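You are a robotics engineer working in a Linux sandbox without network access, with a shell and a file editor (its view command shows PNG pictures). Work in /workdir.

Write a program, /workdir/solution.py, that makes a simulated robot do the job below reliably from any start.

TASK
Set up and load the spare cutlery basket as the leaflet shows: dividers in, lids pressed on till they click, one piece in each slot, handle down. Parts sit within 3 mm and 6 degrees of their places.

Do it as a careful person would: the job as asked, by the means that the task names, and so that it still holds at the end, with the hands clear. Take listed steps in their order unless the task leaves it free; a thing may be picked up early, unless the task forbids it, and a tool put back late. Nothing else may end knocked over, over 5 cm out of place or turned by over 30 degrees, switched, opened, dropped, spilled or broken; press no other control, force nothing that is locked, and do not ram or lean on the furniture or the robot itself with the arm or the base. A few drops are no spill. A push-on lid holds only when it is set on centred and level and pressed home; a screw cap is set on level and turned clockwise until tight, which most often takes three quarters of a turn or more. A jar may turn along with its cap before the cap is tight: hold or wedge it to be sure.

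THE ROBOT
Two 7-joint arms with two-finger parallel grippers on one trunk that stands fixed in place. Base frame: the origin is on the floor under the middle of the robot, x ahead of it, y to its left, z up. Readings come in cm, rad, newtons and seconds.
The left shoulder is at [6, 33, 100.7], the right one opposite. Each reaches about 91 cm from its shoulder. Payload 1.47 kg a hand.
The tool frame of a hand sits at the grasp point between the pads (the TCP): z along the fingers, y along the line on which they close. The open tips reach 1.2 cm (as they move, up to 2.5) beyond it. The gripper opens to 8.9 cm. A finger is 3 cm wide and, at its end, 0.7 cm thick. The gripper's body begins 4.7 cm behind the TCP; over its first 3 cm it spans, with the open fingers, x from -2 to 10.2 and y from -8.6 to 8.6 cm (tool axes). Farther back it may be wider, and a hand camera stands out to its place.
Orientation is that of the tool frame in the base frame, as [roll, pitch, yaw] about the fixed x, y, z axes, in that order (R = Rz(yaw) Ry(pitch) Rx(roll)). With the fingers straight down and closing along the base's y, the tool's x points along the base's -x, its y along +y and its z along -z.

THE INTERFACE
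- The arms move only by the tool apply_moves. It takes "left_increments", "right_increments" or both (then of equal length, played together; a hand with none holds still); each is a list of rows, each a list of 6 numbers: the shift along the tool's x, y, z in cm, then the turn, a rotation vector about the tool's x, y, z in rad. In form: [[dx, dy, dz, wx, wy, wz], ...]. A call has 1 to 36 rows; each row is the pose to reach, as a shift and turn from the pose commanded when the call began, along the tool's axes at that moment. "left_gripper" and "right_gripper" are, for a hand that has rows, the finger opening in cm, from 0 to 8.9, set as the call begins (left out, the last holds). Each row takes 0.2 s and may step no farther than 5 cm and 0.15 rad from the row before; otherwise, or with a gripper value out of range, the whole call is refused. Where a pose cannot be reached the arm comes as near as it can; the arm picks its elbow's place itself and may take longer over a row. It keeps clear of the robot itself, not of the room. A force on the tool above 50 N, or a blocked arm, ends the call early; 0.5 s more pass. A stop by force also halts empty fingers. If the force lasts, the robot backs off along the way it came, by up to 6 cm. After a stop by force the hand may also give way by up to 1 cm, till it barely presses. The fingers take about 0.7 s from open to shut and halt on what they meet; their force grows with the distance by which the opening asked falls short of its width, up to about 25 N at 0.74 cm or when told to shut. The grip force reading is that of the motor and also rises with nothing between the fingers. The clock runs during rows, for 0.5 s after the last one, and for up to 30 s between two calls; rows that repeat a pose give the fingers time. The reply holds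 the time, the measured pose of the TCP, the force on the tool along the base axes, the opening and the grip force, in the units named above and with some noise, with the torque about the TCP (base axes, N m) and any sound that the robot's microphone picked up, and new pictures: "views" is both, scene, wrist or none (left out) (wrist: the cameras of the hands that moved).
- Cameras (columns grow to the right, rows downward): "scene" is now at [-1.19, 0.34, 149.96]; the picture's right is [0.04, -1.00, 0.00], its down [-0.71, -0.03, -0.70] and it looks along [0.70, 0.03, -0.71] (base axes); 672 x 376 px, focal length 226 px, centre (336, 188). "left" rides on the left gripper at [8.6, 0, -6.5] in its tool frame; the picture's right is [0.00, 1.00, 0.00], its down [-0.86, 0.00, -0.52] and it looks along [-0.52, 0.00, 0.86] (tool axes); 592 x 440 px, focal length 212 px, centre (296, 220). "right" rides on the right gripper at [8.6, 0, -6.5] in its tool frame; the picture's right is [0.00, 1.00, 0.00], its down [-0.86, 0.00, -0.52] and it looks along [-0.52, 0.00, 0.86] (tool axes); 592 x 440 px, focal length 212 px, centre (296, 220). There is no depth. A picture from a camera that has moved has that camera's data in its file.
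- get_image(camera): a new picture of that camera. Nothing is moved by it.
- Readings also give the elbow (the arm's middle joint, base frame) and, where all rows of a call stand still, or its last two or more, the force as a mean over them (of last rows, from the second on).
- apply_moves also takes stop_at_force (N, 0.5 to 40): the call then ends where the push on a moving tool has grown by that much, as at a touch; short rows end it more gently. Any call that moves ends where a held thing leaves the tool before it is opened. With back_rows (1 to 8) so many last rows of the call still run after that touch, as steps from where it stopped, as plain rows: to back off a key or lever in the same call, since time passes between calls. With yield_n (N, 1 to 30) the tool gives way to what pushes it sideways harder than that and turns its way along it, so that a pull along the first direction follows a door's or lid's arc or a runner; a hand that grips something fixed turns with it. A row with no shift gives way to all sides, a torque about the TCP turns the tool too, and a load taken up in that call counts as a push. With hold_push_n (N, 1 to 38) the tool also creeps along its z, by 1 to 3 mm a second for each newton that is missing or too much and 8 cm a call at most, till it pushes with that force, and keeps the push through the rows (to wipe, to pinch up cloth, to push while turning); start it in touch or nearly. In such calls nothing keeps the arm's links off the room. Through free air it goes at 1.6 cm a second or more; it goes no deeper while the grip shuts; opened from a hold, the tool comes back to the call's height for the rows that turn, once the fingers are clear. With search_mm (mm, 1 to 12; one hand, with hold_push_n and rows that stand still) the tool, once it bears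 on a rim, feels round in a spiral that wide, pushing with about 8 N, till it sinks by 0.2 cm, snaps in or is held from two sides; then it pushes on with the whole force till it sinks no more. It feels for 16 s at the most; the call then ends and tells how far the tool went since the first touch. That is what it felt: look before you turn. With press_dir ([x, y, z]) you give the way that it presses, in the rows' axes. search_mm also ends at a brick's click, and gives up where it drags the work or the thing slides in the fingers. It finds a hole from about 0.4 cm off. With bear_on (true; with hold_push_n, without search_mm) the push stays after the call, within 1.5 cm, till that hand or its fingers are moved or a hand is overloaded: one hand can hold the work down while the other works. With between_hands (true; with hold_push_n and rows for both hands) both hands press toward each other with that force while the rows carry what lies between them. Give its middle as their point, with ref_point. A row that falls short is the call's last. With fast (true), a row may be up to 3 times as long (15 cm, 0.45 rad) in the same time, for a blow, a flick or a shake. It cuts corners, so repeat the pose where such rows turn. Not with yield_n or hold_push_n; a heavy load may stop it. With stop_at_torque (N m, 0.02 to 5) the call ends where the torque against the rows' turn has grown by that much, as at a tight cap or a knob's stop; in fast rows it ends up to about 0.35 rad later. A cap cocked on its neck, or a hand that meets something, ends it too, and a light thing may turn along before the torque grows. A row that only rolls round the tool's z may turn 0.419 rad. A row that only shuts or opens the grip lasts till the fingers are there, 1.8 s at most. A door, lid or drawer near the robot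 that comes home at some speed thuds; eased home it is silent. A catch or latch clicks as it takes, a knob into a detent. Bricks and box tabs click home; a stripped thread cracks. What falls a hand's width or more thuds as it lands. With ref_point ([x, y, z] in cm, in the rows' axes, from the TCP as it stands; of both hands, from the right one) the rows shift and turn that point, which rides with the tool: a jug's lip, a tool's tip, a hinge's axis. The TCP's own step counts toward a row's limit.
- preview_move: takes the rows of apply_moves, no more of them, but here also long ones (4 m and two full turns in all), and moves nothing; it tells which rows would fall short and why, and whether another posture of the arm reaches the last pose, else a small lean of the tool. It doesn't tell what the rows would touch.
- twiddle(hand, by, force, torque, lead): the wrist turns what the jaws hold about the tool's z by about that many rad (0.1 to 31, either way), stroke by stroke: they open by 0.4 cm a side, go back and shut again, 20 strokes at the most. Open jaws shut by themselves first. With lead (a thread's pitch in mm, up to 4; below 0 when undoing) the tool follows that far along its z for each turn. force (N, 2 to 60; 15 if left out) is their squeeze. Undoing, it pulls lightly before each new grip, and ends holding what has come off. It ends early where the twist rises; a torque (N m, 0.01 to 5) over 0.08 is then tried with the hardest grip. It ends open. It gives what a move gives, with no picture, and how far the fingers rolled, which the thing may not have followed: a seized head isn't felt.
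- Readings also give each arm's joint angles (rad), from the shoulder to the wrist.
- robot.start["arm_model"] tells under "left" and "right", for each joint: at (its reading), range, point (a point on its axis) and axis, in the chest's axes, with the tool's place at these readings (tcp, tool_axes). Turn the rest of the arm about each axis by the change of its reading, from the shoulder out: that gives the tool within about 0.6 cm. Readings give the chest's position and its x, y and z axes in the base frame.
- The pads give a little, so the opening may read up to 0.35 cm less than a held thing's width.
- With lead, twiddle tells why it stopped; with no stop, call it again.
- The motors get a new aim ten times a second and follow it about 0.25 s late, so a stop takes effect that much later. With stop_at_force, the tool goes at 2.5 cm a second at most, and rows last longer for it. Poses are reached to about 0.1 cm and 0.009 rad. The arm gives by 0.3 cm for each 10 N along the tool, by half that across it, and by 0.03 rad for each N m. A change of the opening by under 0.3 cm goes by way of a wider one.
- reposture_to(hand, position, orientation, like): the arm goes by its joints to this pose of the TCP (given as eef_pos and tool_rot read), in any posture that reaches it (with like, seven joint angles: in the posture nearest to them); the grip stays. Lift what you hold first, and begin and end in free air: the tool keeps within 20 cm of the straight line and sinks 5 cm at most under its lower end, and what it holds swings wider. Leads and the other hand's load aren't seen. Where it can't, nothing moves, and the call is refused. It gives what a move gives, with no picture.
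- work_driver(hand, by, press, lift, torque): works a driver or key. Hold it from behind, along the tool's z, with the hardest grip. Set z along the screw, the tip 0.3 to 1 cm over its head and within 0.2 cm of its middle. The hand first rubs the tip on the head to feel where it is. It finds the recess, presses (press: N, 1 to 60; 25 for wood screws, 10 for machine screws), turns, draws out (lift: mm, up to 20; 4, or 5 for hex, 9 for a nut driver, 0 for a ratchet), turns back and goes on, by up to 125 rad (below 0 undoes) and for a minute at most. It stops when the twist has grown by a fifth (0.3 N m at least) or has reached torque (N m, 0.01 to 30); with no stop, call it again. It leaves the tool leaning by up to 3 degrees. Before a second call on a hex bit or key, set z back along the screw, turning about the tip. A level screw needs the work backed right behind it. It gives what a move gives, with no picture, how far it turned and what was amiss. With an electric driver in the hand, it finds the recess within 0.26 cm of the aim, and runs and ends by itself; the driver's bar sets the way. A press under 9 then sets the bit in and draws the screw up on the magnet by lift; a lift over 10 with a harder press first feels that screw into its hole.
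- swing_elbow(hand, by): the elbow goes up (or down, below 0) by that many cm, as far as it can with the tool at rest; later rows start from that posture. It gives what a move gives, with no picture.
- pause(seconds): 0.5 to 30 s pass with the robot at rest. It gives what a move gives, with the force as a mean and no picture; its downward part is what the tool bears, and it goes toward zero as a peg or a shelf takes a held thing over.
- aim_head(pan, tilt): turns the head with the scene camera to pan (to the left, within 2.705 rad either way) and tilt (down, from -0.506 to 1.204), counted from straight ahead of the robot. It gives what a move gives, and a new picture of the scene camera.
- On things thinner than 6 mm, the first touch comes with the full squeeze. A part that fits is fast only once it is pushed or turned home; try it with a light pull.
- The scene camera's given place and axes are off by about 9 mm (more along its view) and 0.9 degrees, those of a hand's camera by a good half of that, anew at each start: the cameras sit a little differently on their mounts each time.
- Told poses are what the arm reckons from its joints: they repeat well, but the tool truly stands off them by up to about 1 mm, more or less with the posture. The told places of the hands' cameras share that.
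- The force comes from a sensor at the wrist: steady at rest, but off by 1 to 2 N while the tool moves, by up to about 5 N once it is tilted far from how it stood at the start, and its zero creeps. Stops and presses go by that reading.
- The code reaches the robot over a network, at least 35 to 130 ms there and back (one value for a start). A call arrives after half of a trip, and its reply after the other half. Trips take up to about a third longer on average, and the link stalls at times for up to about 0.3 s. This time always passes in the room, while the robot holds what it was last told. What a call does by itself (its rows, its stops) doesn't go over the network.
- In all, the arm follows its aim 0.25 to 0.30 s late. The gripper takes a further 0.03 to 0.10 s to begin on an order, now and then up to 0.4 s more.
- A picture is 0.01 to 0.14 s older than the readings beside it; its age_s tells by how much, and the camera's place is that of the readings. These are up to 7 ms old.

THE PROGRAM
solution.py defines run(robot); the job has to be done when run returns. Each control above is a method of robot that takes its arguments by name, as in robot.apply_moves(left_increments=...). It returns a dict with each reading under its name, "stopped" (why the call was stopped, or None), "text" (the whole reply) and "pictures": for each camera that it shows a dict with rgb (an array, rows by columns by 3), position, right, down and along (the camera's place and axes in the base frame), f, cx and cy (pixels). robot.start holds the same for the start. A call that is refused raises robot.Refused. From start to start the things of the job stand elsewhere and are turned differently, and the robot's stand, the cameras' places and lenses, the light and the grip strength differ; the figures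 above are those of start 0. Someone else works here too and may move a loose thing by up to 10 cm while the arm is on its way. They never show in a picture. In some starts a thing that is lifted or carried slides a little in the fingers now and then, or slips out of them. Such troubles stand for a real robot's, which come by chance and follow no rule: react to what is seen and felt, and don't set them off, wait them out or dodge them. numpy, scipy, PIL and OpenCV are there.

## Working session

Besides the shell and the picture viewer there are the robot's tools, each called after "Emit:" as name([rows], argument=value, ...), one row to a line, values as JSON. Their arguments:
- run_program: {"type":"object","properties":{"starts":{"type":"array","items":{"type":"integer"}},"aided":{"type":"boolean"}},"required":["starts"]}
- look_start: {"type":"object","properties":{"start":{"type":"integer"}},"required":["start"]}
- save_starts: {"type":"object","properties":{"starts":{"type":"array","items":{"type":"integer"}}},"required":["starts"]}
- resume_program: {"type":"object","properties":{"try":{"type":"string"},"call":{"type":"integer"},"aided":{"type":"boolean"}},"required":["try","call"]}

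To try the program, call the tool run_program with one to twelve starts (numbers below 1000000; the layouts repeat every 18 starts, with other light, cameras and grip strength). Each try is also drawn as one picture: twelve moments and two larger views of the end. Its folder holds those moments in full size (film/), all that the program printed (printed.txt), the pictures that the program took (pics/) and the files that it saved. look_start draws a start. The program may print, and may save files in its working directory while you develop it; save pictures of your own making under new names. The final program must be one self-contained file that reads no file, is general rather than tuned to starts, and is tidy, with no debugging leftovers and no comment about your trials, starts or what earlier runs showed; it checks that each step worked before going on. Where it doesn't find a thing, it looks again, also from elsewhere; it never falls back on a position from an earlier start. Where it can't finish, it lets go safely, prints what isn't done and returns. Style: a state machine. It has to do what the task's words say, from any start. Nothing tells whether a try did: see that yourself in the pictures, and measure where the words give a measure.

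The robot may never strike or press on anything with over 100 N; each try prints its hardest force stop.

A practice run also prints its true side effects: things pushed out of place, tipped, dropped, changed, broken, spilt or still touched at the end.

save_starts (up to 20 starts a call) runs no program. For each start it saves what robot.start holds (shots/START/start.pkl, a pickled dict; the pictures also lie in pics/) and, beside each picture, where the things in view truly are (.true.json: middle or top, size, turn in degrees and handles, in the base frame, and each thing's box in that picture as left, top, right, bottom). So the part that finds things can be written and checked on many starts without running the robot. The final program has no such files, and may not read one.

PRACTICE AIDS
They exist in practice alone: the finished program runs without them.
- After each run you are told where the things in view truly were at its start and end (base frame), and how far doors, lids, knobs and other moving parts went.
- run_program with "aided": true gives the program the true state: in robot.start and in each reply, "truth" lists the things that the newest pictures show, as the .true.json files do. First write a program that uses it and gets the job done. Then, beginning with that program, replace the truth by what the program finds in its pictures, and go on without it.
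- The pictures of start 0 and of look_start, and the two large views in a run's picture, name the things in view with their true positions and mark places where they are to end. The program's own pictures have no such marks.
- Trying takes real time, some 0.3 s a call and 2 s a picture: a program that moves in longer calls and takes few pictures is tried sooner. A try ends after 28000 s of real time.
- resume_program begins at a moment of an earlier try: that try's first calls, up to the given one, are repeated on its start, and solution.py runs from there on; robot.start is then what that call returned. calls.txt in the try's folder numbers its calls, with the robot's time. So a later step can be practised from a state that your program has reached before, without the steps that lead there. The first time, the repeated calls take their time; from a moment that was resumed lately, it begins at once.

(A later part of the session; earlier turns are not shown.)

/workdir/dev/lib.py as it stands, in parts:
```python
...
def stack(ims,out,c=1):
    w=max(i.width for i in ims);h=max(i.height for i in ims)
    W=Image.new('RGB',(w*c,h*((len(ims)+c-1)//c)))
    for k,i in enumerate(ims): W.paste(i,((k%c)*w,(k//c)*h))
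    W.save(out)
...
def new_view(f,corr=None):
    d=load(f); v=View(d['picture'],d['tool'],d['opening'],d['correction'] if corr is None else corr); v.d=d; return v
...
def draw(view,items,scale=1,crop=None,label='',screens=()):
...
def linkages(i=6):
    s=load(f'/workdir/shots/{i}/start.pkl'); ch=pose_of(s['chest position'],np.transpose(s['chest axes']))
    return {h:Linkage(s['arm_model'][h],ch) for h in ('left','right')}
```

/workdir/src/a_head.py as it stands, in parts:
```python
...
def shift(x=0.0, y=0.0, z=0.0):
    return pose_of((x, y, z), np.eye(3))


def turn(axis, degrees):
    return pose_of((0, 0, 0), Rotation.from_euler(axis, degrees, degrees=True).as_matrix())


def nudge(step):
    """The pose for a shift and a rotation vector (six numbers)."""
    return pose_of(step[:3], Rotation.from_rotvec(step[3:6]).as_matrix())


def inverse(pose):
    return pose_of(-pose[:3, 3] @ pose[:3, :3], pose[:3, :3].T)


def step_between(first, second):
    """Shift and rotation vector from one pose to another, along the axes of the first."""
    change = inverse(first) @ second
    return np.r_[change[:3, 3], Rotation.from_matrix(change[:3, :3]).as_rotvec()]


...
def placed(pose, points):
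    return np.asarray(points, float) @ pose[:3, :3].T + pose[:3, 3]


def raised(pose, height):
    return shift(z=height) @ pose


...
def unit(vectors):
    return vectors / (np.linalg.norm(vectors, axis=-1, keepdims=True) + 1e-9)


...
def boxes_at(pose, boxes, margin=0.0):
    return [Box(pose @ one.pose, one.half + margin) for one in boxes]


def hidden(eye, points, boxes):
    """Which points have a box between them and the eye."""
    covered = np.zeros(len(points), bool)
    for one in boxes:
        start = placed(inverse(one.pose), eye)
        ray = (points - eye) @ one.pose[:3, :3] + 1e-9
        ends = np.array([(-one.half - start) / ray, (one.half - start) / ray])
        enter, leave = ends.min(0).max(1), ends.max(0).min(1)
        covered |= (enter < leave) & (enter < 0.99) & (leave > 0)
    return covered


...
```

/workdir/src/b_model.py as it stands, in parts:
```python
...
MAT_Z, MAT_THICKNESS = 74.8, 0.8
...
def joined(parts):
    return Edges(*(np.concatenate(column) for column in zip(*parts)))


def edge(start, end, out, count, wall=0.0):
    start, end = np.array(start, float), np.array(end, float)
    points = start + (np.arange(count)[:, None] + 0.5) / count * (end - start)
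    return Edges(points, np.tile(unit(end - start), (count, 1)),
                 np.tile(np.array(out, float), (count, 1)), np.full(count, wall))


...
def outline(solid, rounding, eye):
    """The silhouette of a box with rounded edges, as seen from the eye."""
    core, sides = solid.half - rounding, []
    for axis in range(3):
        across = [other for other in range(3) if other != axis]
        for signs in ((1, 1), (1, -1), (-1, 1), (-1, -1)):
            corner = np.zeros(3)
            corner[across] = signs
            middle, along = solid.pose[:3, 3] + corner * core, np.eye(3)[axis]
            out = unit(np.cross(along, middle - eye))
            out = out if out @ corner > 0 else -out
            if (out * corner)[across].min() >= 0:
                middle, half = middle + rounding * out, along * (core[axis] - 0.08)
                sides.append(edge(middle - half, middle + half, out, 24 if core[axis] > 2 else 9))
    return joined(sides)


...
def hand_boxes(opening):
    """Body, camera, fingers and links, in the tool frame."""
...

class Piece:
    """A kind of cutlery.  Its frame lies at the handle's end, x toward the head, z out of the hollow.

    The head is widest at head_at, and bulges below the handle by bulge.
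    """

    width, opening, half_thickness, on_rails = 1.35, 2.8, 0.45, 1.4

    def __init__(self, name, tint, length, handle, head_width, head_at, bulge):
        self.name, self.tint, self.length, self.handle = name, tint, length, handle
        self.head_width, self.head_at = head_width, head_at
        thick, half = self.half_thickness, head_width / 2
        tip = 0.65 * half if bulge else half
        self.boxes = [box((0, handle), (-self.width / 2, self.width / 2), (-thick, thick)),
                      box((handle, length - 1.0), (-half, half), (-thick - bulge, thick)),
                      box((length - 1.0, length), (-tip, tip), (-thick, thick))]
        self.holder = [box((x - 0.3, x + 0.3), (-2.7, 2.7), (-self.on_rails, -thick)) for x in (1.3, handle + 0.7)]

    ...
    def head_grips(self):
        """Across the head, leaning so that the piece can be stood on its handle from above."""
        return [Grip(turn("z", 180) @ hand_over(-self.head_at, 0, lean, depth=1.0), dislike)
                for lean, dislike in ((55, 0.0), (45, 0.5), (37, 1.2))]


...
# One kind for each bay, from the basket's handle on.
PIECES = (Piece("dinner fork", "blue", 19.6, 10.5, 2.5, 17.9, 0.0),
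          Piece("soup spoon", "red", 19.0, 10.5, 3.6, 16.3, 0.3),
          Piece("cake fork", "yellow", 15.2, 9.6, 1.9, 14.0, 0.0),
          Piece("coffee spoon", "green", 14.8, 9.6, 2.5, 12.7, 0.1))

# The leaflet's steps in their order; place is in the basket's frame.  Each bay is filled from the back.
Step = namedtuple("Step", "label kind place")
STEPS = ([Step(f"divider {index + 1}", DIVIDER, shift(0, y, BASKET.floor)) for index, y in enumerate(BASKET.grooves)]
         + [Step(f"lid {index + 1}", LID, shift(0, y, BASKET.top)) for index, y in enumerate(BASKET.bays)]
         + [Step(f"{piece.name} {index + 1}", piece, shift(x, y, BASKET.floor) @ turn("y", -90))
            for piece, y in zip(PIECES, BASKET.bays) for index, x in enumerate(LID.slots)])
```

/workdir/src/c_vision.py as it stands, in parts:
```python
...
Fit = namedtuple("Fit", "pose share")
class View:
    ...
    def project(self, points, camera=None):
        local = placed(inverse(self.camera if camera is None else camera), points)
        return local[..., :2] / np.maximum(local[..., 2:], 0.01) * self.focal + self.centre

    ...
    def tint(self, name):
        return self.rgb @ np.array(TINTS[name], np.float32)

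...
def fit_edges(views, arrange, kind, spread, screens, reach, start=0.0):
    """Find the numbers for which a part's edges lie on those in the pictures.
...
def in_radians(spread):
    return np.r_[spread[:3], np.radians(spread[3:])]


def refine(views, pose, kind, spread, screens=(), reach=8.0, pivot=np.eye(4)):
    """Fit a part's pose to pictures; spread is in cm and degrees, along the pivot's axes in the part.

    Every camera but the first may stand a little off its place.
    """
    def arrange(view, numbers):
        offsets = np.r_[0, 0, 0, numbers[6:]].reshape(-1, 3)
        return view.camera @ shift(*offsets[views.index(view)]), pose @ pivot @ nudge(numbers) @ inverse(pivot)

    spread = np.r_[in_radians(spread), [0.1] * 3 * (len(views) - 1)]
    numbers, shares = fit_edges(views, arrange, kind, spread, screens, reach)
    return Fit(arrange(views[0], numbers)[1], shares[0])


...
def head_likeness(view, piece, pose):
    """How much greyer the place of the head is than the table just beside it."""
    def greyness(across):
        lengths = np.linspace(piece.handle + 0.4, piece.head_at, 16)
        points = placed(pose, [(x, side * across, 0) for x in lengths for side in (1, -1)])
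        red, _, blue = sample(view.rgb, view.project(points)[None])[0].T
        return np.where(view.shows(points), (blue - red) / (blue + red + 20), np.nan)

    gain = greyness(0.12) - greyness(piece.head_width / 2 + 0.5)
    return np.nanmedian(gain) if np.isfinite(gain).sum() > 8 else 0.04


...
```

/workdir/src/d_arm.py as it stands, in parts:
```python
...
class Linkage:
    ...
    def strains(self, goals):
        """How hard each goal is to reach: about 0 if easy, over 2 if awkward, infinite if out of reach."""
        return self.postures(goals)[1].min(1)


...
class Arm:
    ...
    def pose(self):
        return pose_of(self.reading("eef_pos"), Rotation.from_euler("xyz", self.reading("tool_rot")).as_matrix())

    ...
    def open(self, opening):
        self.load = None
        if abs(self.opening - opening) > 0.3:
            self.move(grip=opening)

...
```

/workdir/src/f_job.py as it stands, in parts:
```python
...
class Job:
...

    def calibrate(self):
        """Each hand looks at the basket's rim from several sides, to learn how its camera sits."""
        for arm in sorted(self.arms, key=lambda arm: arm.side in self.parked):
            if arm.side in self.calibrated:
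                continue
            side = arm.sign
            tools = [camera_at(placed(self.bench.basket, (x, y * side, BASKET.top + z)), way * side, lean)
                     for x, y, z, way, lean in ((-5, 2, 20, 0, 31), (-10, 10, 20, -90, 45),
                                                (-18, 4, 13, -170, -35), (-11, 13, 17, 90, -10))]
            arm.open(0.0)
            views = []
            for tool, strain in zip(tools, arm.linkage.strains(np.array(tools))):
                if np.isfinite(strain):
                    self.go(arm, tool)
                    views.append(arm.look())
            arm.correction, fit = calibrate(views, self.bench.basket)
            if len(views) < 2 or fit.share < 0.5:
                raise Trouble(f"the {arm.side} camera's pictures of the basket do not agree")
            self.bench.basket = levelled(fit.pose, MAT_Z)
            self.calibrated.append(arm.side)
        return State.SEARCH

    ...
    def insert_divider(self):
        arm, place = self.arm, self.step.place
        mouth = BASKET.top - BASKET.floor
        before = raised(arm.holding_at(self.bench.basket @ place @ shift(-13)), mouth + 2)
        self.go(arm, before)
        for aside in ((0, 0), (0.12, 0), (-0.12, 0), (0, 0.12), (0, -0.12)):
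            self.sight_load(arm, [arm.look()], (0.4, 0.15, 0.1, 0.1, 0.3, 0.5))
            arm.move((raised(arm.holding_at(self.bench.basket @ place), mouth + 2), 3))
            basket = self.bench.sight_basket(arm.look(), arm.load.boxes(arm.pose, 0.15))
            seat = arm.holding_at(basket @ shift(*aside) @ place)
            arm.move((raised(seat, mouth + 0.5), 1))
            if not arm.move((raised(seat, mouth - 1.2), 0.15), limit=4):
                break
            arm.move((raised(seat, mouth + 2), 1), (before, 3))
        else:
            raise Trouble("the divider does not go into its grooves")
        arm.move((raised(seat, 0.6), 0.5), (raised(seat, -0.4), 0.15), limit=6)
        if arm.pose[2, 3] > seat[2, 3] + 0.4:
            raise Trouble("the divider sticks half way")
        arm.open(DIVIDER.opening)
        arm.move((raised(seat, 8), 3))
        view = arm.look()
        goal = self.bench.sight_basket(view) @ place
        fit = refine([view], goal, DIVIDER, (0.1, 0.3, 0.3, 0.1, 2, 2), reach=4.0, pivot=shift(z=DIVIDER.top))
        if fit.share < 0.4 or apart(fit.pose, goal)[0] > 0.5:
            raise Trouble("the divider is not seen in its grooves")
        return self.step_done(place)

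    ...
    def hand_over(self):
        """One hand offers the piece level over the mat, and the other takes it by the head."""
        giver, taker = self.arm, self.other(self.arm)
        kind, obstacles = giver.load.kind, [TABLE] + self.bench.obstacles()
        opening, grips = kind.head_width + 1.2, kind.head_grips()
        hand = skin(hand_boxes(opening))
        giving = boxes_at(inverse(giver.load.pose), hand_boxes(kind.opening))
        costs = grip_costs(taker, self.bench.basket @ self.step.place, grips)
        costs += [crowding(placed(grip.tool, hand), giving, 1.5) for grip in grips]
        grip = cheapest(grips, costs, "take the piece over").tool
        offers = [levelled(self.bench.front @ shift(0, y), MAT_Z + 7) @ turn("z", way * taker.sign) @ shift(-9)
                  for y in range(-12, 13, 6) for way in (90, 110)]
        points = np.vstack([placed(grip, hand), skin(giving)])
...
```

Emit:
run_program(starts=[1,6], aided=true)

```text
start 1: the program ran to its end; ended at 68 s after 44 calls; force stops 0; side effects: none; picture: runs/013_start1/film.png
truly, at the start (base frame, cm): basket divider middle [53.0, 4.7, 78.4], turned -90.0 degrees; basket divider middle [53.0, -0.5, 78.4], turned -90.0 degrees; basket divider middle [53.0, -5.7, 78.4], turned -90.0 degrees; dinner fork middle [68.3, 41.0, 76.2], turned -90.0 degrees; dinner fork middle [68.3, 36.6, 76.2], turned -90.0 degrees; dinner fork middle [68.3, 32.2, 76.2], turned -90.0 degrees; soup spoon middle [68.0, 27.4, 76.1], turned -90.0 degrees; soup spoon middle [68.0, 22.3, 76.1], turned -90.0 degrees; soup spoon middle [68.0, 17.2, 76.1], turned -90.0 degrees; cake fork middle [66.1, -18.8, 76.2], turned -90.0 degrees; cake fork middle [66.1, -23.2, 76.2],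 turned -90.0 degrees; cake fork middle [66.1, -27.6, 76.2], turned -90.0 degrees; coffee spoon middle [65.9, -32.1, 76.2], turned -90.0 degrees; coffee spoon middle [65.9, -36.5, 76.2], turned -90.0 degrees; coffee spoon middle [65.9, -40.9, 76.2], turned -90.0 degrees; slotted lid middle [50.5, 35.0, 75.9], turned 3.0 degrees
truly, at the end (base frame, cm): basket divider middle [53.0, 4.7, 78.4], turned -90.0 degrees; basket divider middle [53.0, -0.5, 78.4], turned -90.0 degrees; basket divider middle [53.0, -5.7, 78.4], turned -90.0 degrees; dinner fork middle [68.3, 41.0, 76.2], turned -90.0 degrees; dinner fork middle [68.3, 36.6, 76.2], turned -90.0 degrees; dinner fork middle [68.3, 32.2, 76.2], turned -90.0 degrees; soup spoon middle [68.0, 27.4, 76.1], turned -90.0 degrees; soup spoon middle [68.0, 22.3, 76.1], turned -90.0 degrees; soup spoon middle [68.0, 17.2, 76.1], turned -90.0 degrees; cake fork middle [66.1, -18.8, 76.2], turned -90.0 degrees; cake fork middle [66.1, -23.2, 76.2], turned -90.0 degrees; cake fork middle [66.1, -27.6, 76.2], turned -90.0 degrees; coffee spoon middle [65.9, -32.1, 76.2], turned -90.0 degrees; coffee spoon middle [65.9, -36.5, 76.2], turned -90.0 degrees; coffee spoon middle [65.9, -40.9, 76.2], turned -90.0 degrees; slotted lid middle [50.5, 35.0, 75.9], turned 3.0 degrees
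.08, 0, 0) tip err [ 0.029 -0.065 -0.01 ] tcp err [ 0.064 -0.01  -0.009] F [0.1, -0.3, -0.4]
x (0.08, 0, 0) tip err [-0.061 -0.065 -0.01 ] tcp err [-0.026 -0.01  -0.009] F [0.0, -0.3, -0.3]
-x (-0.08, 0, 0) tip err [ 0.019 -0.065 -0.01 ] tcp err [ 0.054 -0.01  -0.009] F [0.1, -0.5, -0.2]
-x (-0.08, 0, 0) tip err [-0.011 -0.065 -0.02 ] tcp err [ 0.024 -0.01  -0.019] F [0.1, -0.2, -0.2]
-x (-0.08, 0, 0) tip err [-0.031 -0.035 -0.01 ] tcp err [ 0.004  0.02  -0.009] F [0.2, -0.2, -0.3]
-x (-0.08, 0, 0) tip err [-0.071 -0.045 -0.   ] tcp err [-0.036  0.01   0.001] F [0.2, -0.3, -0.1]
y (0, 0.08, 0) tip err [-0.051 -0.015 -0.01 ] tcp err [-0.016  0.04  -0.009] F [0.0, -0.3, -0.2]
y (0, 0.08, 0) tip err [-0.041 -0.105 -0.   ] tcp err [-0.006 -0.05   0.001] F [0.2, -0.3, -0.3]
y (0, 0.08, 0) tip err [-0.031 -0.065 -0.01 ] tcp err [ 0.004 -0.01  -0.009] F [0.0, 0.0, -0.2]
y (0, 0.08, 0) tip err [-0.031 -0.065 -0.02 ] tcp err [ 0.004 -0.01  -0.019] F [0.2, 0.0, -0.2]
-y (0, -0.08, 0) tip err [-0.021 -0.095 -0.02 ] tcp err [ 0.014 -0.04  -0.019] F [0.0, 0.1, -0.1]
-y (0, -0.08, 0) tip err [-0.021 -0.005 -0.02 ] tcp err [ 0.014  0.05  -0.019] F [0.0, -0.1, 0.0]
-y (0, -0.08, 0) tip err [-0.061 -0.045 -0.   ] tcp err [-0.026  0.01   0.001] F [0.1, 0.0, -0.3]
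-y (0, -0.08, 0) tip err [-0.051 -0.045  0.01 ] tcp err [-0.016  0.01   0.011] F [0.2, -0.1, 0.0]
down guarded (0, 0, -1.5) tip err [-0.069 -0.005 -0.031] tcp err [ 0.004  0.05  -0.029] F [0.0, -0.2, -0.1]
up (0, 0, 1.5) tip err [-0.021 -0.055  0.03 ] tcp err [0.014 0.    0.031] F [0.2, -0.1, -0.3]
down guarded (0, 0, -1.5) tip err [-0.029 -0.075 -0.011] tcp err [ 0.044 -0.02  -0.009] F [0.2, -0.2, 0.0]
up (0, 0, 1.5) tip err [-0.061 -0.045  0.02 ] tcp err [-0.026  0.01   0.021] F [-0.1, -0.2, -0.2]
down guarded (0, 0, -1.5) tip err [-0.099 -0.035 -0.031] tcp err [-0.026  0.02  -0.029] F [0.1, -0.3, 0.0]
up (0, 0, 1.5) tip err [-0.081 -0.015 -0.   ] tcp err [-0.046  0.04   0.001] F [0.1, -0.1, -0.2]
down guarded (0, 0, -1.5) tip err [-0.051 -0.105 -0.   ] tcp err [-0.016 -0.05   0.001] F [0.3, -0.4, 0.1]
up (0, 0, 1.5) tip err [-0.071  0.005  0.02 ] tcp err [-0.036  0.06   0.021] F [0.4, -0.3, -0.4]
down guarded (0, 0, -1.5) tip err [-0.081 -0.075  0.03 ] tcp err [-0.046 -0.02   0.031] F [0.0, -0.2, -0.2]
up (0, 0, 1.5) tip err [-0.101 -0.075 -0.04 ] tcp err [-0.066 -0.02  -0.039] F [0.3, -0.1, -0.1]
pause [-0.101 -0.085 -0.05 ]
pause [-0.101 -0.075 -0.05 ]
pause [-0.101 -0.075 -0.05 ]
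pause [-0.101 -0.075 -0.05 ]

start 6: the program ran to its end; ended at 66 s after 44 calls; force stops 0; side effects: none; picture: runs/013_start6/film.png
truly, at the start (base frame, cm): basket divider middle [43.0, -0.3, 78.4], turned -90.0 degrees; basket divider middle [43.0, -5.5, 78.4], turned -90.0 degrees; basket divider middle [43.0, -10.7, 78.4], turned -90.0 degrees; dinner fork middle [58.3, 36.0, 76.2], turned -90.0 degrees; dinner fork middle [58.3, 31.6, 76.2], turned -90.0 degrees; dinner fork middle [58.3, 27.2, 76.2], turned -90.0 degrees; soup spoon middle [58.0, 22.4, 76.1], turned -90.0 degrees; soup spoon middle [58.0, 17.3, 76.1], turned -90.0 degrees; soup spoon middle [58.0, 12.2, 76.1], turned -90.0 degrees; cake fork middle [56.1, -23.8, 76.2], turned -90.0 degrees; cake fork middle [56.1, -28.2, 76.2], turned -90.0 degrees; cake fork middle [56.1, -32.6, 76.2], turned -90.0 degrees; coffee spoon middle [55.9, -37.1, 76.2], turned -90.0 degrees; coffee spoon middle [55.9, -41.5, 76.2], turned -90.0 degrees; coffee spoon middle [55.9, -45.9, 76.2], turned -90.0 degrees; slotted lid middle [42.8, 36.3, 75.9], turned 12.0 degrees
truly, at the end (base frame, cm): basket divider middle [43.0, -0.3, 78.4], turned -90.0 degrees; basket divider middle [43.0, -5.5, 78.4], turned -90.0 degrees; basket divider middle [43.0, -10.7, 78.4], turned -90.0 degrees; dinner fork middle [58.3, 36.0, 76.2], turned -90.0 degrees; dinner fork middle [58.3, 31.6, 76.2], turned -90.0 degrees; dinner fork middle [58.3, 27.2, 76.2], turned -90.0 degrees; soup spoon middle [58.0, 22.4, 76.1], turned -90.0 degrees; soup spoon middle [58.0, 17.3, 76.1], turned -90.0 degrees; soup spoon middle [58.0, 12.2, 76.1], turned -90.0 degrees; cake fork middle [56.1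, -23.8, 76.2], turned -90.0 degrees; cake fork middle [56.1, -28.2, 76.2], turned -90.0 degrees; cake fork middle [56.1, -32.6, 76.2], turned -90.0 degrees; coffee spoon middle [55.9, -37.1, 76.2], turned -90.0 degrees; coffee spoon middle [55.9, -41.5, 76.2], turned -90.0 degrees; coffee spoon middle [55.9, -45.9, 76.2], turned -90.0 degrees; slotted lid middle [42.8, 36.3, 75.9], turned 12.0 degrees
066 -0.02   0.001] F [0.4, 0.3, 1.0]
x (0.08, 0, 0) tip err [-0.011 -0.067 -0.   ] tcp err [ 0.024 -0.01   0.001] F [0.9, 0.4, 1.2]
x (0.08, 0, 0) tip err [-0.001 -0.117 -0.02 ] tcp err [ 0.034 -0.06  -0.019] F [0.6, 0.3, 1.3]
-x (-0.08, 0, 0) tip err [-0.041 -0.047 -0.01 ] tcp err [-0.006  0.01  -0.009] F [0.1, 0.2, 0.8]
-x (-0.08, 0, 0) tip err [-0.061 -0.077 -0.01 ] tcp err [-0.026 -0.02  -0.009] F [-0.1, 0.3, 1.1]
-x (-0.08, 0, 0) tip err [-0.081 -0.027 -0.   ] tcp err [-0.046  0.03   0.001] F [0.6, 0.3, 1.3]
-x (-0.08, 0, 0) tip err [ 0.009 -0.037 -0.01 ] tcp err [ 0.044  0.02  -0.009] F [0.5, 0.1, 1.0]
y (0, 0.08, 0) tip err [-0.081  0.003 -0.01 ] tcp err [-0.046  0.06  -0.009] F [0.4, 0.0, 1.1]
y (0, 0.08, 0) tip err [-0.071 -0.087 -0.02 ] tcp err [-0.036 -0.03  -0.019] F [0.5, 0.0, 0.9]
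y (0, 0.08, 0) tip err [-0.031 -0.047  0.02 ] tcp err [0.004 0.01  0.021] F [0.4, 0.1, 1.0]
y (0, 0.08, 0) tip err [-0.021  0.003  0.01 ] tcp err [0.014 0.06  0.011] F [0.4, -0.1, 1.1]
-y (0, -0.08, 0) tip err [-0.021 -0.067  0.01 ] tcp err [ 0.014 -0.01   0.011] F [0.5, 0.0, 0.9]
-y (0, -0.08, 0) tip err [-0.051 -0.097 -0.   ] tcp err [-0.016 -0.04   0.001] F [0.5, 0.2, 0.9]
-y (0, -0.08, 0) tip err [-0.051  0.003 -0.   ] tcp err [-0.016  0.06   0.001] F [0.6, 0.1, 0.9]
-y (0, -0.08, 0) tip err [-0.081 -0.017 -0.   ] tcp err [-0.046  0.04   0.001] F [0.6, 0.1, 1.0]
down guarded (0, 0, -1.5) tip err [ 0.009 -0.037 -0.01 ] tcp err [ 0.044  0.02  -0.009] F [0.4, 0.0, 1.2]
up (0, 0, 1.5) tip err [ 0.019 -0.027 -0.04 ] tcp err [ 0.054  0.03  -0.039] F [0.5, 0.2, 0.9]
down guarded (0, 0, -1.5) tip err [-0.011 -0.077 -0.03 ] tcp err [ 0.024 -0.02  -0.029] F [0.4, 0.2, 1.0]
up (0, 0, 1.5) tip err [-0.021 -0.067  0.02 ] tcp err [ 0.014 -0.01   0.021] F [0.3, 0.3, 0.7]
down guarded (0, 0, -1.5) tip err [-0.001 -0.067 -0.   ] tcp err [ 0.034 -0.01   0.001] F [0.6, 0.3, 0.9]
up (0, 0, 1.5) tip err [-0.041 -0.037  0.02 ] tcp err [-0.006  0.02   0.021] F [0.5, 0.2, 0.8]
down guarded (0, 0, -1.5) tip err [ 0.019 -0.067 -0.02 ] tcp err [ 0.054 -0.01  -0.019] F [0.3, 0.0, 1.1]
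up (0, 0, 1.5) tip err [-0.031 -0.067 -0.05 ] tcp err [ 0.004 -0.01  -0.049] F [0.5, 0.1, 0.8]
down guarded (0, 0, -1.5) tip err [-0.011 -0.057 -0.01 ] tcp err [ 0.024  0.    -0.009] F [0.5, 0.0, 1.3]
up (0, 0, 1.5) tip err [-0.021 -0.037 -0.01 ] tcp err [ 0.014  0.02  -0.009] F [0.6, 0.3, 0.9]
pause [-0.021 -0.037 -0.03 ]
pause [-0.021 -0.037 -0.02 ]
pause [-0.011 -0.047 -0.03 ]
pause [-0.021 -0.037 -0.03 ]
```

```bash
cd /workdir; head -16 runs/013_start1/printed.txt; grep -h "stopped in row" runs/012_start1/printed.txt | head -2 | cut -c130-700; grep -rh "commanded pose now" runs/00[0-9]*/printed.txt | head -2 | cut -c1-900
```

```text
after reposture [-0.04  -0.066 -0.051] [ 0.014  0.02  -0.049]
still (0, 0, 0) tip err [-0.021 -0.065 -0.   ] tcp err [ 0.014 -0.01   0.001] F [0.0, -0.4, -0.1]
still (0, 0, 0) tip err [-0.021 -0.055 -0.   ] tcp err [0.014 0.    0.001] F [0.1, -0.5, -0.3]
still (0, 0, 0) tip err [-0.021 -0.055 -0.   ] tcp err [0.014 0.    0.001] F [-0.1, -0.4, -0.3]
down (0, 0, -0.5) tip err [-0.031 -0.025  0.05 ] tcp err [0.004 0.03  0.051] F [0.1, -0.1, 0.0]
down (0, 0, -0.5) tip err [-0.08  -0.025 -0.031] tcp err [-0.026  0.03  -0.029] F [0.1, -0.2, 0.0]
down (0, 0, -0.5) tip err [-0.041 -0.025  0.03 ] tcp err [-0.006  0.03   0.031] F [0.2, -0.1, -0.2]
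down (0, 0, -0.5) tip err [-0.061 -0.025  0.03 ] tcp err [-0.026  0.03   0.031] F [0.1, -0.3, -0.1]
down (0, 0, -0.5) tip err [-0.089 -0.025 -0.011] tcp err [-0.016  0.03  -0.009] F [0.2, -0.2, 0.0]
still (0, 0, 0) tip err [-0.051 -0.025  0.01 ] tcp err [-0.016  0.03   0.011] F [0.0, -0.4, 0.0]
still (0, 0, 0) tip err [-0.051 -0.025  0.01 ] tcp err [-0.016  0.03   0.011] F [0.3, -0.3, -0.1]
up (0, 0, 0.5) tip err [-0.031 -0.025  0.03 ] tcp err [0.004 0.03  0.031] F [0.2, -0.1, -0.2]
up (0, 0, 0.5) tip err [-0.031 -0.035 -0.03 ] tcp err [ 0.004  0.02  -0.029] F [-0.1, -0.2, -0.3]
up (0, 0, 0.5) tip err [-0.061 -0.024  0.05 ] tcp err [-0.026  0.     0.051] F [0.3, -0.3, 0.0]
x (0.08, 0, 0) tip err [-0.041 -0.075 -0.03 ] tcp err [-0.006 -0.02  -0.029] F [0.2, -0.4, -0.3]
x (0.08, 0, 0) tip err [-0.001 -0.075 -0.04 ] tcp err [ 0.034 -0.02  -0.039] F [0.1, -0.3, -0.3]
t hand): the force on the tool changed by as much as was asked; the commanded pose now lies on the row's line, as far along as the tool got
hand): the force on the tool changed by as much as was asked; the commanded pose now lies on the row's line, as far along as the tool got
r -> [ 59.2 -13.3  82.3] err [0.08 0.01 0.64] [ 0. -0. -0.] F [-0.1, -0.4, 1.1] w 0.41 q [0.2, 0.5, 0.1, 1.8, -0.1, 0.9, -2.7] t 24.5 stopped in row 15 (right hand): the force on the tool changed by as much as was asked; the commanded pose now lies on the row's line, as far along as the tool got
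r -> [59.35 -7.4  82.3 ] err [-0.12  0.    0.61] [ 0. -0. -0.] F [-0.2, 0.0, 1.1] w 0.41 q [0.3, 0.6, 0.2, 1.7, -0.1, 0.9, -2.6] t 41.4 stopped in row 15 (right hand): the force on the tool changed by as much as was asked; the commanded pose now lies on the row's line, as far along as the tool got
```

```bash
cd /workdir; export OMP_NUM_THREADS=1; cat > tmp/reach.py <<'EOF'
import sys; sys.path.insert(0,'/workdir/dev')
from lib import *
L=linkages()
for X0,Y0 in ((63,-5.5),(63,4.5),(58,-.5)):
  B=shift(X0+16.2,Y0-1.95,MAT_Z)
  for st in (STEPS[7],STEPS[8],STEPS[10],STEPS[13],STEPS[16]):
    k=st.kind; row=[]
    for h in ('left','right'):
      for up in (0.2,9.5,10.7):
        g=[raised(B@st.place,up)@turn("z", 180) @ hand_over(-k.head_at, 0, lean, depth=1.0) for lean in (55,50,45,40)]
        row.append(' '.join('%4.1f'%s for s in L[h].strains(np.array(g))))
    print(X0,Y0,st.label.ljust(14),' | '.join(row))
print(L['left'].limits)
EOF
python3 tmp/reach.py
```

```text
63 -5.5 dinner fork 1   1.4  0.4  0.1  0.1 |  inf  1.9  0.5  0.1 |  inf  inf  0.6  0.2 |  inf  1.2  0.4  0.1 |  inf  inf  1.6  0.5 |  inf  inf  2.0  0.6
63 -5.5 dinner fork 2   0.1  0.1  0.1  0.1 |  0.8  0.1  0.1  0.1 |  1.1  0.2  0.1  0.1 |  0.4  0.1  0.1  0.1 |  inf  0.6  0.1  0.1 |  inf  0.8  0.2  0.1
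63 -5.5 soup spoon 1    inf  inf  1.3  0.5 |  inf  inf  inf  1.3 |  inf  inf  inf  1.6 |  0.4  0.1  0.1  0.1 |  2.1  0.5  0.1  0.1 |  inf  0.6  0.1  0.1
63 -5.5 cake fork 1     inf  inf  inf  inf |  inf  inf  inf  inf |  inf  inf  inf  inf |  0.1  0.1  0.1  0.1 |  0.2  0.1  0.1  0.1 |  0.3  0.1  0.1  0.1
63 -5.5 coffee spoon 1  inf  inf  inf  inf |  inf  inf  inf  inf |  inf  inf  inf  inf |  0.1  0.1  0.1  0.1 |  0.2  0.1  0.1  0.1 |  0.2  0.1  0.1  0.1
63 4.5 dinner fork 1   0.1  0.1  0.1  0.1 |  0.5  0.1  0.1  0.1 |  0.7  0.1  0.1  0.1 |  inf  inf  inf  inf |  inf  inf  inf  inf |  inf  inf  inf  inf
63 4.5 dinner fork 2   0.1  0.1  0.1  0.1 |  0.1  0.1  0.1  0.1 |  0.1  0.1  0.1  0.1 |  inf  inf  inf  1.7 |  inf  inf  inf  inf |  inf  inf  inf  inf
63 4.5 soup spoon 1    0.3  0.1  0.1  0.1 |  1.5  0.3  0.1  0.1 |  2.0  0.4  0.1  0.1 |  inf  inf  2.0  0.8 |  inf  inf  inf  2.0 |  inf  inf  inf  inf
63 4.5 cake fork 1     2.0  0.6  0.2  0.1 |  inf  1.8  0.5  0.1 |  inf  2.3  0.6  0.2 |  1.4  0.4  0.1  0.1 |  inf  1.3  0.3  0.1 |  inf  1.6  0.4  0.1
63 4.5 coffee spoon 1  inf  inf  inf  1.2 |  inf  inf  inf  1.9 |  inf  inf  inf  2.3 |  0.1  0.1  0.1  0.1 |  0.5  0.1  0.1  0.1 |  0.7  0.1  0.1  0.1
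58 -0.5 dinner fork 1   0.1  0.1  0.1  0.1 |  0.1  0.1  0.1  0.1 |  0.1  0.1  0.1  0.1 |  1.1  0.3  0.1  0.1 |  inf  1.6  0.4  0.1 |  inf  2.2  0.6  0.2
58 -0.5 dinner fork 2   0.1  0.1  0.1  0.1 |  0.1  0.1  0.1  0.1 |  0.1  0.1  0.1  0.1 |  0.1  0.1  0.1  0.1 |  0.8  0.2  0.1  0.1 |  1.1  0.2  0.1  0.1
58 -0.5 soup spoon 1    0.1  0.1  0.1  0.1 |  0.2  0.1  0.1  0.1 |  0.3  0.1  0.1  0.1 |  0.1  0.1  0.1  0.1 |  0.3  0.1  0.1  0.1 |  0.4  0.1  0.1  0.1
58 -0.5 cake fork 1     0.4  0.1  0.1  0.1 |  1.7  0.4  0.1  0.1 |  2.2  0.6  0.1  0.1 |  0.1  0.1  0.1  0.1 |  0.1  0.1  0.1  0.1 |  0.1  0.1  0.1  0.1
58 -0.5 coffee spoon 1  inf  inf  1.0  0.4 |  inf  inf  2.1  0.8 |  inf  inf  inf  0.9 |  0.1  0.1  0.1  0.1 |  0.1  0.1  0.1  0.1 |  0.1  0.1  0.1  0.1
[[-2.934 -1.905 -2.934  0.7   -2.934 -1.538 -2.934]
 [ 2.934  1.939  2.934  3.039  2.934  2.987  2.934]]
```

```bash
cd /workdir; export OMP_NUM_THREADS=1; sed -i 's/covered |= (enter < leave) & (enter < 0.99) & (leave > 0)/covered |= (0 < enter) \& (enter < leave) \& (enter < 0.99)/' src/a_head.py; grep -n "covered |=" src/a_head.py; ls runs/012_*/v*hand_over_r.pkl; cat > tmp/ho.py <<'EOF'
import sys; sys.path.insert(0,'/workdir/dev')
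from lib import *
ims=[]
for f in sorted(glob.glob('/workdir/runs/012_*/v*hand_over_r.pkl')):
    v=new_view(f); o=v.d['other']; 
    if o[2][0]!='P': continue
    kind=[p for p in PIECES if p.name==o[2][1]][0]; pose=o[0]@o[2][2]
    c=v.project(placed(pose,[(10.5,0,0)]))[0].astype(int); box_=(c[0]-30,c[1]-30,c[0]+30,c[1]+30)
    im=draw(v,[(pose,kind)],4,box_)
    t=v.tint(kind.tint); n=t/(v.rgb.mean(2)+25)*100
    row=[im]+[Image.fromarray(np.clip(a*1.5+80,0,255).astype(np.uint8)).crop(box_).resize((240,240),Image.BICUBIC).convert('RGB') for a in (t,n)]
    ims+=row
stack(ims,'/workdir/tmp/a.png',6)
EOF
python3 tmp/ho.py
```

```text
92:        covered |= (0 < enter) & (enter < leave) & (enter < 0.99)
runs/012_start0/v0174_hand_over_r.pkl
runs/012_start1/v0178_hand_over_r.pkl
runs/012_start1/v0221_hand_over_r.pkl
runs/012_start1/v0264_hand_over_r.pkl
runs/012_start1/v0308_hand_over_r.pkl
runs/012_start1/v0351_hand_over_r.pkl
runs/012_start12/v0180_hand_over_r.pkl
runs/012_start6/v0177_hand_over_r.pkl
```

View /workdir/tmp/a.png

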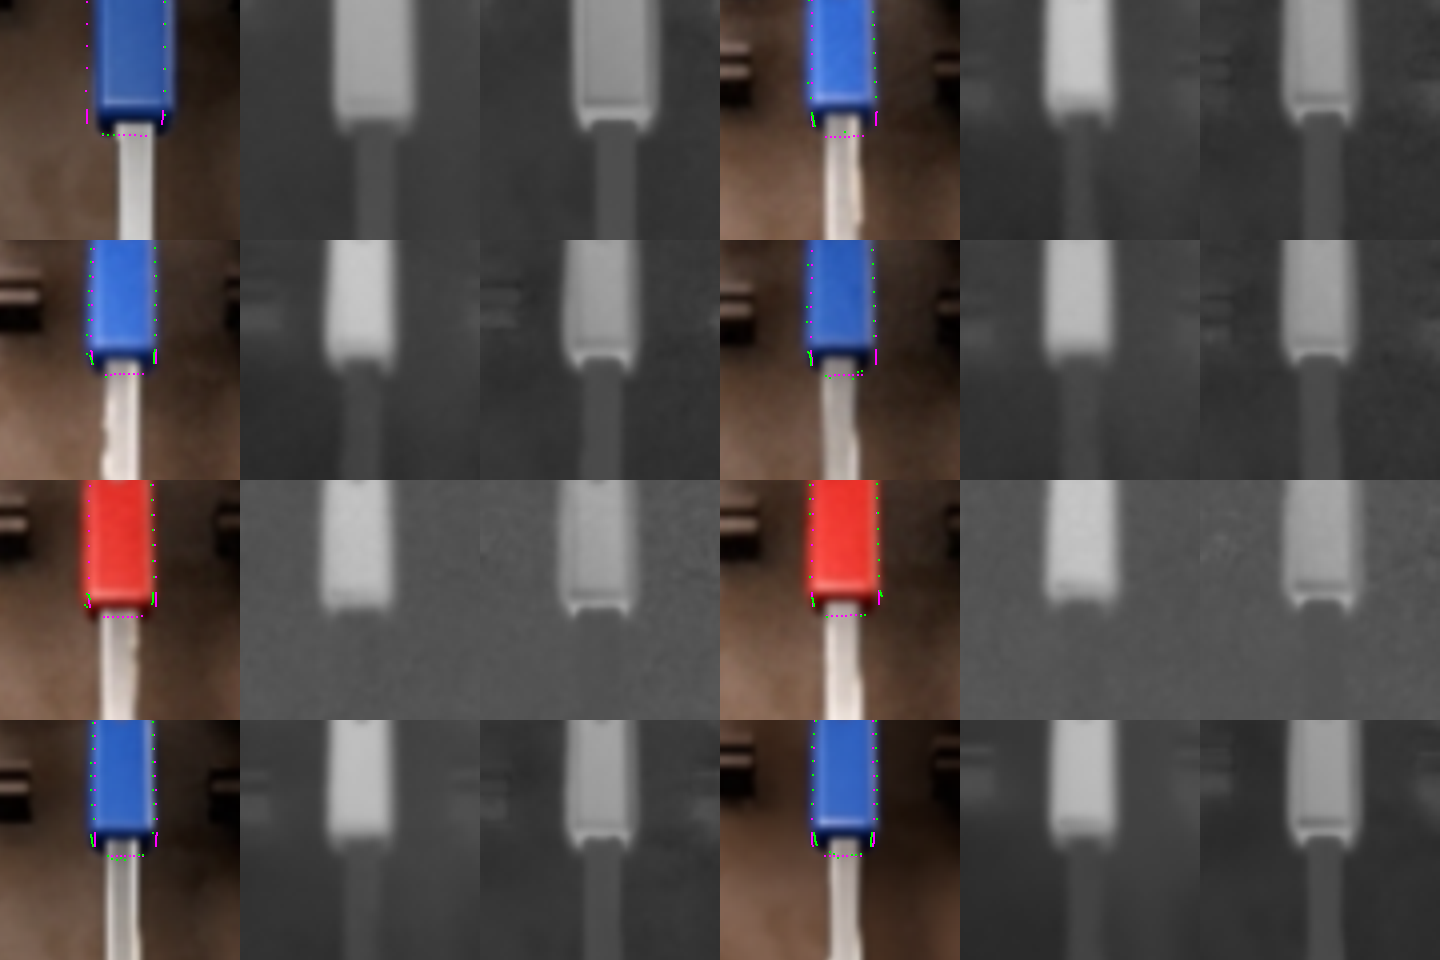

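```bash
cd /workdir; export OMP_NUM_THREADS=1; python3 - <<'EOF'
import re
p='src/b_model.py'; s=open(p).read()
s=s.replace('''    """The silhouette of a box with rounded edges, as seen from the eye."""''','''    """The silhouette of a bar with rounded edges, without an end whose face is turned to the eye."""''')
s=s.replace('''            if (out * corner)[across].min() >= 0:
''','''            if (out * corner)[across].min() >= 0 and corner[0] * unit(eye - middle)[0] < 0.28:
''')
old=s[s.index('class Piece:'):s.index('        thick, half = self.half_thickness')]
new='''class Head:
    """The steel of a piece of cutlery, by the corners (x, y) of half its outline."""

    tint, boxes = "grey", []

    def __init__(self, corners):
        corners = np.c_[corners, np.zeros(len(corners))]
        self.length, self.width = corners[-1, 0], 2 * corners[:, 1].max()
        self.rim = joined([edge(start * mirror, end * mirror, np.cross((0, 0, 1), unit(end - start)) * mirror,
                                int(np.linalg.norm(end - start) / 0.25) + 1)
                           for start, end in zip(corners, corners[1:]) for mirror in ((1, 1, 1), (1, -1, 1))])

    def edges(self, eye):
        return self.rim


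def fork_head(neck, shoulder, tines, tip, half_width):
    return Head([(neck, 0.28), (shoulder, 0.3), (tines, half_width), (tip, half_width - 0.12)])


def spoon_head(neck, middle, half_length, half_width):
    angles = np.linspace(np.pi - np.arcsin(0.3 / half_width), 0, 14)
    return Head([(neck, 0.28), *zip(middle + half_length * np.cos(angles), half_width * np.sin(angles))])


class Piece:
    """A kind of cutlery.  Its frame lies at the handle's end, x toward the head, z out of the hollow.

    The head is gripped at head_at, and bulges below the handle by bulge.
    """

    width, opening, half_thickness, on_rails = 1.35, 2.8, 0.45, 1.4

    def __init__(self, name, tint, handle, head, head_at, bulge):
        self.name, self.tint, self.handle, self.head, self.head_at = name, tint, handle, head, head_at
        self.length = length = head.length
'''
s=s.replace(old,new).replace("self.half_thickness, head_width / 2","self.half_thickness, head.width / 2")
s=s.replace("((55, 0.0), (45, 0.5), (37, 1.2))","((55, 0.0), (50, 0.3), (46, 0.8))")
old=s[s.index('PIECES = ('):s.index("# The leaflet's steps")]
s=s.replace(old,'''PIECES = (Piece("dinner fork", "blue", 10.5, fork_head(11.2, 13.85, 15.1, 19.6, 1.26), 17.9, 0.0),
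          Piece("soup spoon", "red", 10.5, spoon_head(11.2, 16.2, 2.8, 1.8), 16.3, 0.3),
          Piece("cake fork", "yellow", 9.6, fork_head(10.2, 10.9, 11.8, 15.2, 0.96), 14.0, 0.0),
          Piece("coffee spoon", "green", 9.6, spoon_head(10.2, 12.7, 2.1, 1.26), 12.7, 0.1))

''')
open(p,'w').write(s)
p='src/c_vision.py'; s=open(p).read()
old=s[s.index('def refine('):s.index('def calibrate(')]
s=s.replace(old,'''def refine(view, pose, kind, spread, screens=(), reach=8.0, pivot=np.eye(4)):
    """Fit a part's pose to a picture; spread is in cm and degrees, along the pivot's axes in the part."""
    def arrange(_, numbers):
        return view.camera, pose @ pivot @ nudge(numbers) @ inverse(pivot)

    numbers, shares = fit_edges([view], arrange, kind, in_radians(spread), screens, reach)
    return Fit(arrange(view, numbers)[1], shares[0])


''')
s=s.replace("refine([view],","refine(view,").replace("piece.head_width","piece.head.width")
open(p,'w').write(s)
for p in ('src/e_bench.py','src/f_job.py'):
    s=open(p).read(); s=s.replace("refine([view],","refine(view,").replace("kind.head_width","kind.head.width"); open(p,'w').write(s)
EOF
cat > tmp/ho.py <<'EOF'
import sys; sys.path.insert(0,'/workdir/dev')
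from lib import *
ims=[]
for f in sorted(glob.glob('/workdir/runs/012_*/v*hand_over_r.pkl')):
    v=new_view(f); o=v.d['other']; n=int(f.split('/v')[-1][:4]); g=new_view(f[:f.rindex('/')]+'/v%04d_hand_over_l.pkl'%(n+1))
    kind=[p for p in PIECES if p.name==o[2][1]][0]; pose=o[0]@o[2][2]; pads=shift(*placed(inverse(o[2][2]),(0,0,1.5)))
    hands=boxes_at(o[0],hand_boxes(o[1]),.15)+boxes_at(v.tool,hand_boxes(v.d['opening']),.15)
    a=refine(g,pose,kind,(0.4,0.2,0.1,0.5,1,0.7),hands,10,pads); d=step_between(pose@pads,a.pose@pads)
    b=refine(v,a.pose,kind.head,(0.15,0.2,0.1,0.3,3,0.3),hands,12,pads); e=step_between(a.pose@pads,b.pose@pads)
    mid=placed(b.pose,(kind.length/2,0,0)); T=[t['centre'] for t in v.d['truth']+g.d['truth'] if kind.name in t['name'] and np.linalg.norm(t['centre']-mid)<3]
    print(f[14:33],kind.name,'%.2f'%a.share,d[:3].round(2),np.degrees(d[3:]).round(1),'| %.2f'%b.share,e[:3].round(2),np.degrees(e[3:]).round(1),'head moved',(placed(b.pose,(17,0,0))-placed(pose,(17,0,0))).round(2),'T-m',(T[0]-mid).round(2) if T else '')
    c=v.project(placed(pose,[(15,0,0)]))[0].astype(int)
    ims.append(draw(v,[(b.pose,kind.head)],3,(c[0]-50,c[1]-80,c[0]+50,c[1]+80)))
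stack(ims,'/workdir/tmp/a.png',4)
EOF
python3 tmp/ho.py
```

```text
012_start0/v0174_ha dinner fork 1.00 [-0.1  -0.05  0.09] [ 0.1 -0.4 -0. ] | 1.00 [ 0.24  0.24 -0.01] [ 0.  -0.3 -0. ] head moved [ 0.18 -0.14  0.26] T-m [-0.05  0.13 -0.02]
012_start1/v0178_ha dinner fork 0.88 [-0.16 -0.01  0.03] [ 0.  -0.5 -0.5] | 0.97 [ 0.22  0.03 -0.  ] [-0.  -1.1  0.1] head moved [-0.07 -0.07  0.43] T-m [-0.05  0.13 -0.05]
012_start1/v0221_ha dinner fork 0.95 [-0.11  0.   -0.01] [ 0.  -0.6 -0.4] | 0.96 [ 0.25  0.02 -0.01] [-0.  -0.8  0. ] head moved [-0.06 -0.16  0.31] T-m [-0.02  0.11 -0.03]
012_start1/v0264_ha dinner fork 0.93 [-0.16 -0.06  0.  ] [-0.  -0.6 -0.2] | 0.84 [ 0.19  0.   -0.01] [-0.  -0.3  0. ] head moved [-0.1  -0.04  0.22] T-m [-0.03  0.1  -0.04]
012_start1/v0308_ha soup spoon 0.93 [-0.12 -0.01 -0.03] [ 0.  -0.6 -0.2] | 0.91 [ 0.22 -0.07 -0.02] [-0.   0.7  0. ] head moved [-0.11 -0.1  -0.07] T-m [ 0.08  0.07 -0.17]
012_start1/v0351_ha soup spoon 0.71 [-0.07  0.01 -0.03] [-0.  -0.5 -0.4] | 0.91 [ 0.16 -0.01 -0.  ] [-0.  -0.3  0. ] head moved [-0.09 -0.1   0.18] T-m [ 0.01  0.   -0.12]
012_start12/v0180_h dinner fork 1.00 [-0.17 -0.01  0.08] [ 0.  -0.5 -0.1] | 0.97 [ 0.24 -0.06 -0.01] [ 0.  -0.2 -0.1] head moved [-0.11 -0.07  0.23] T-m [0.05 0.01 0.02]
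012_start6/v0177_ha dinner fork 1.00 [ 0.21 -0.04 -0.08] [ 0.  -0.1  0.1] | 1.00 [-0.03  0.06  0.02] [ 0.  -2.1  0. ] head moved [ 0.06 -0.19  0.46] T-m [-0.02  0.21 -0.3 ]
```

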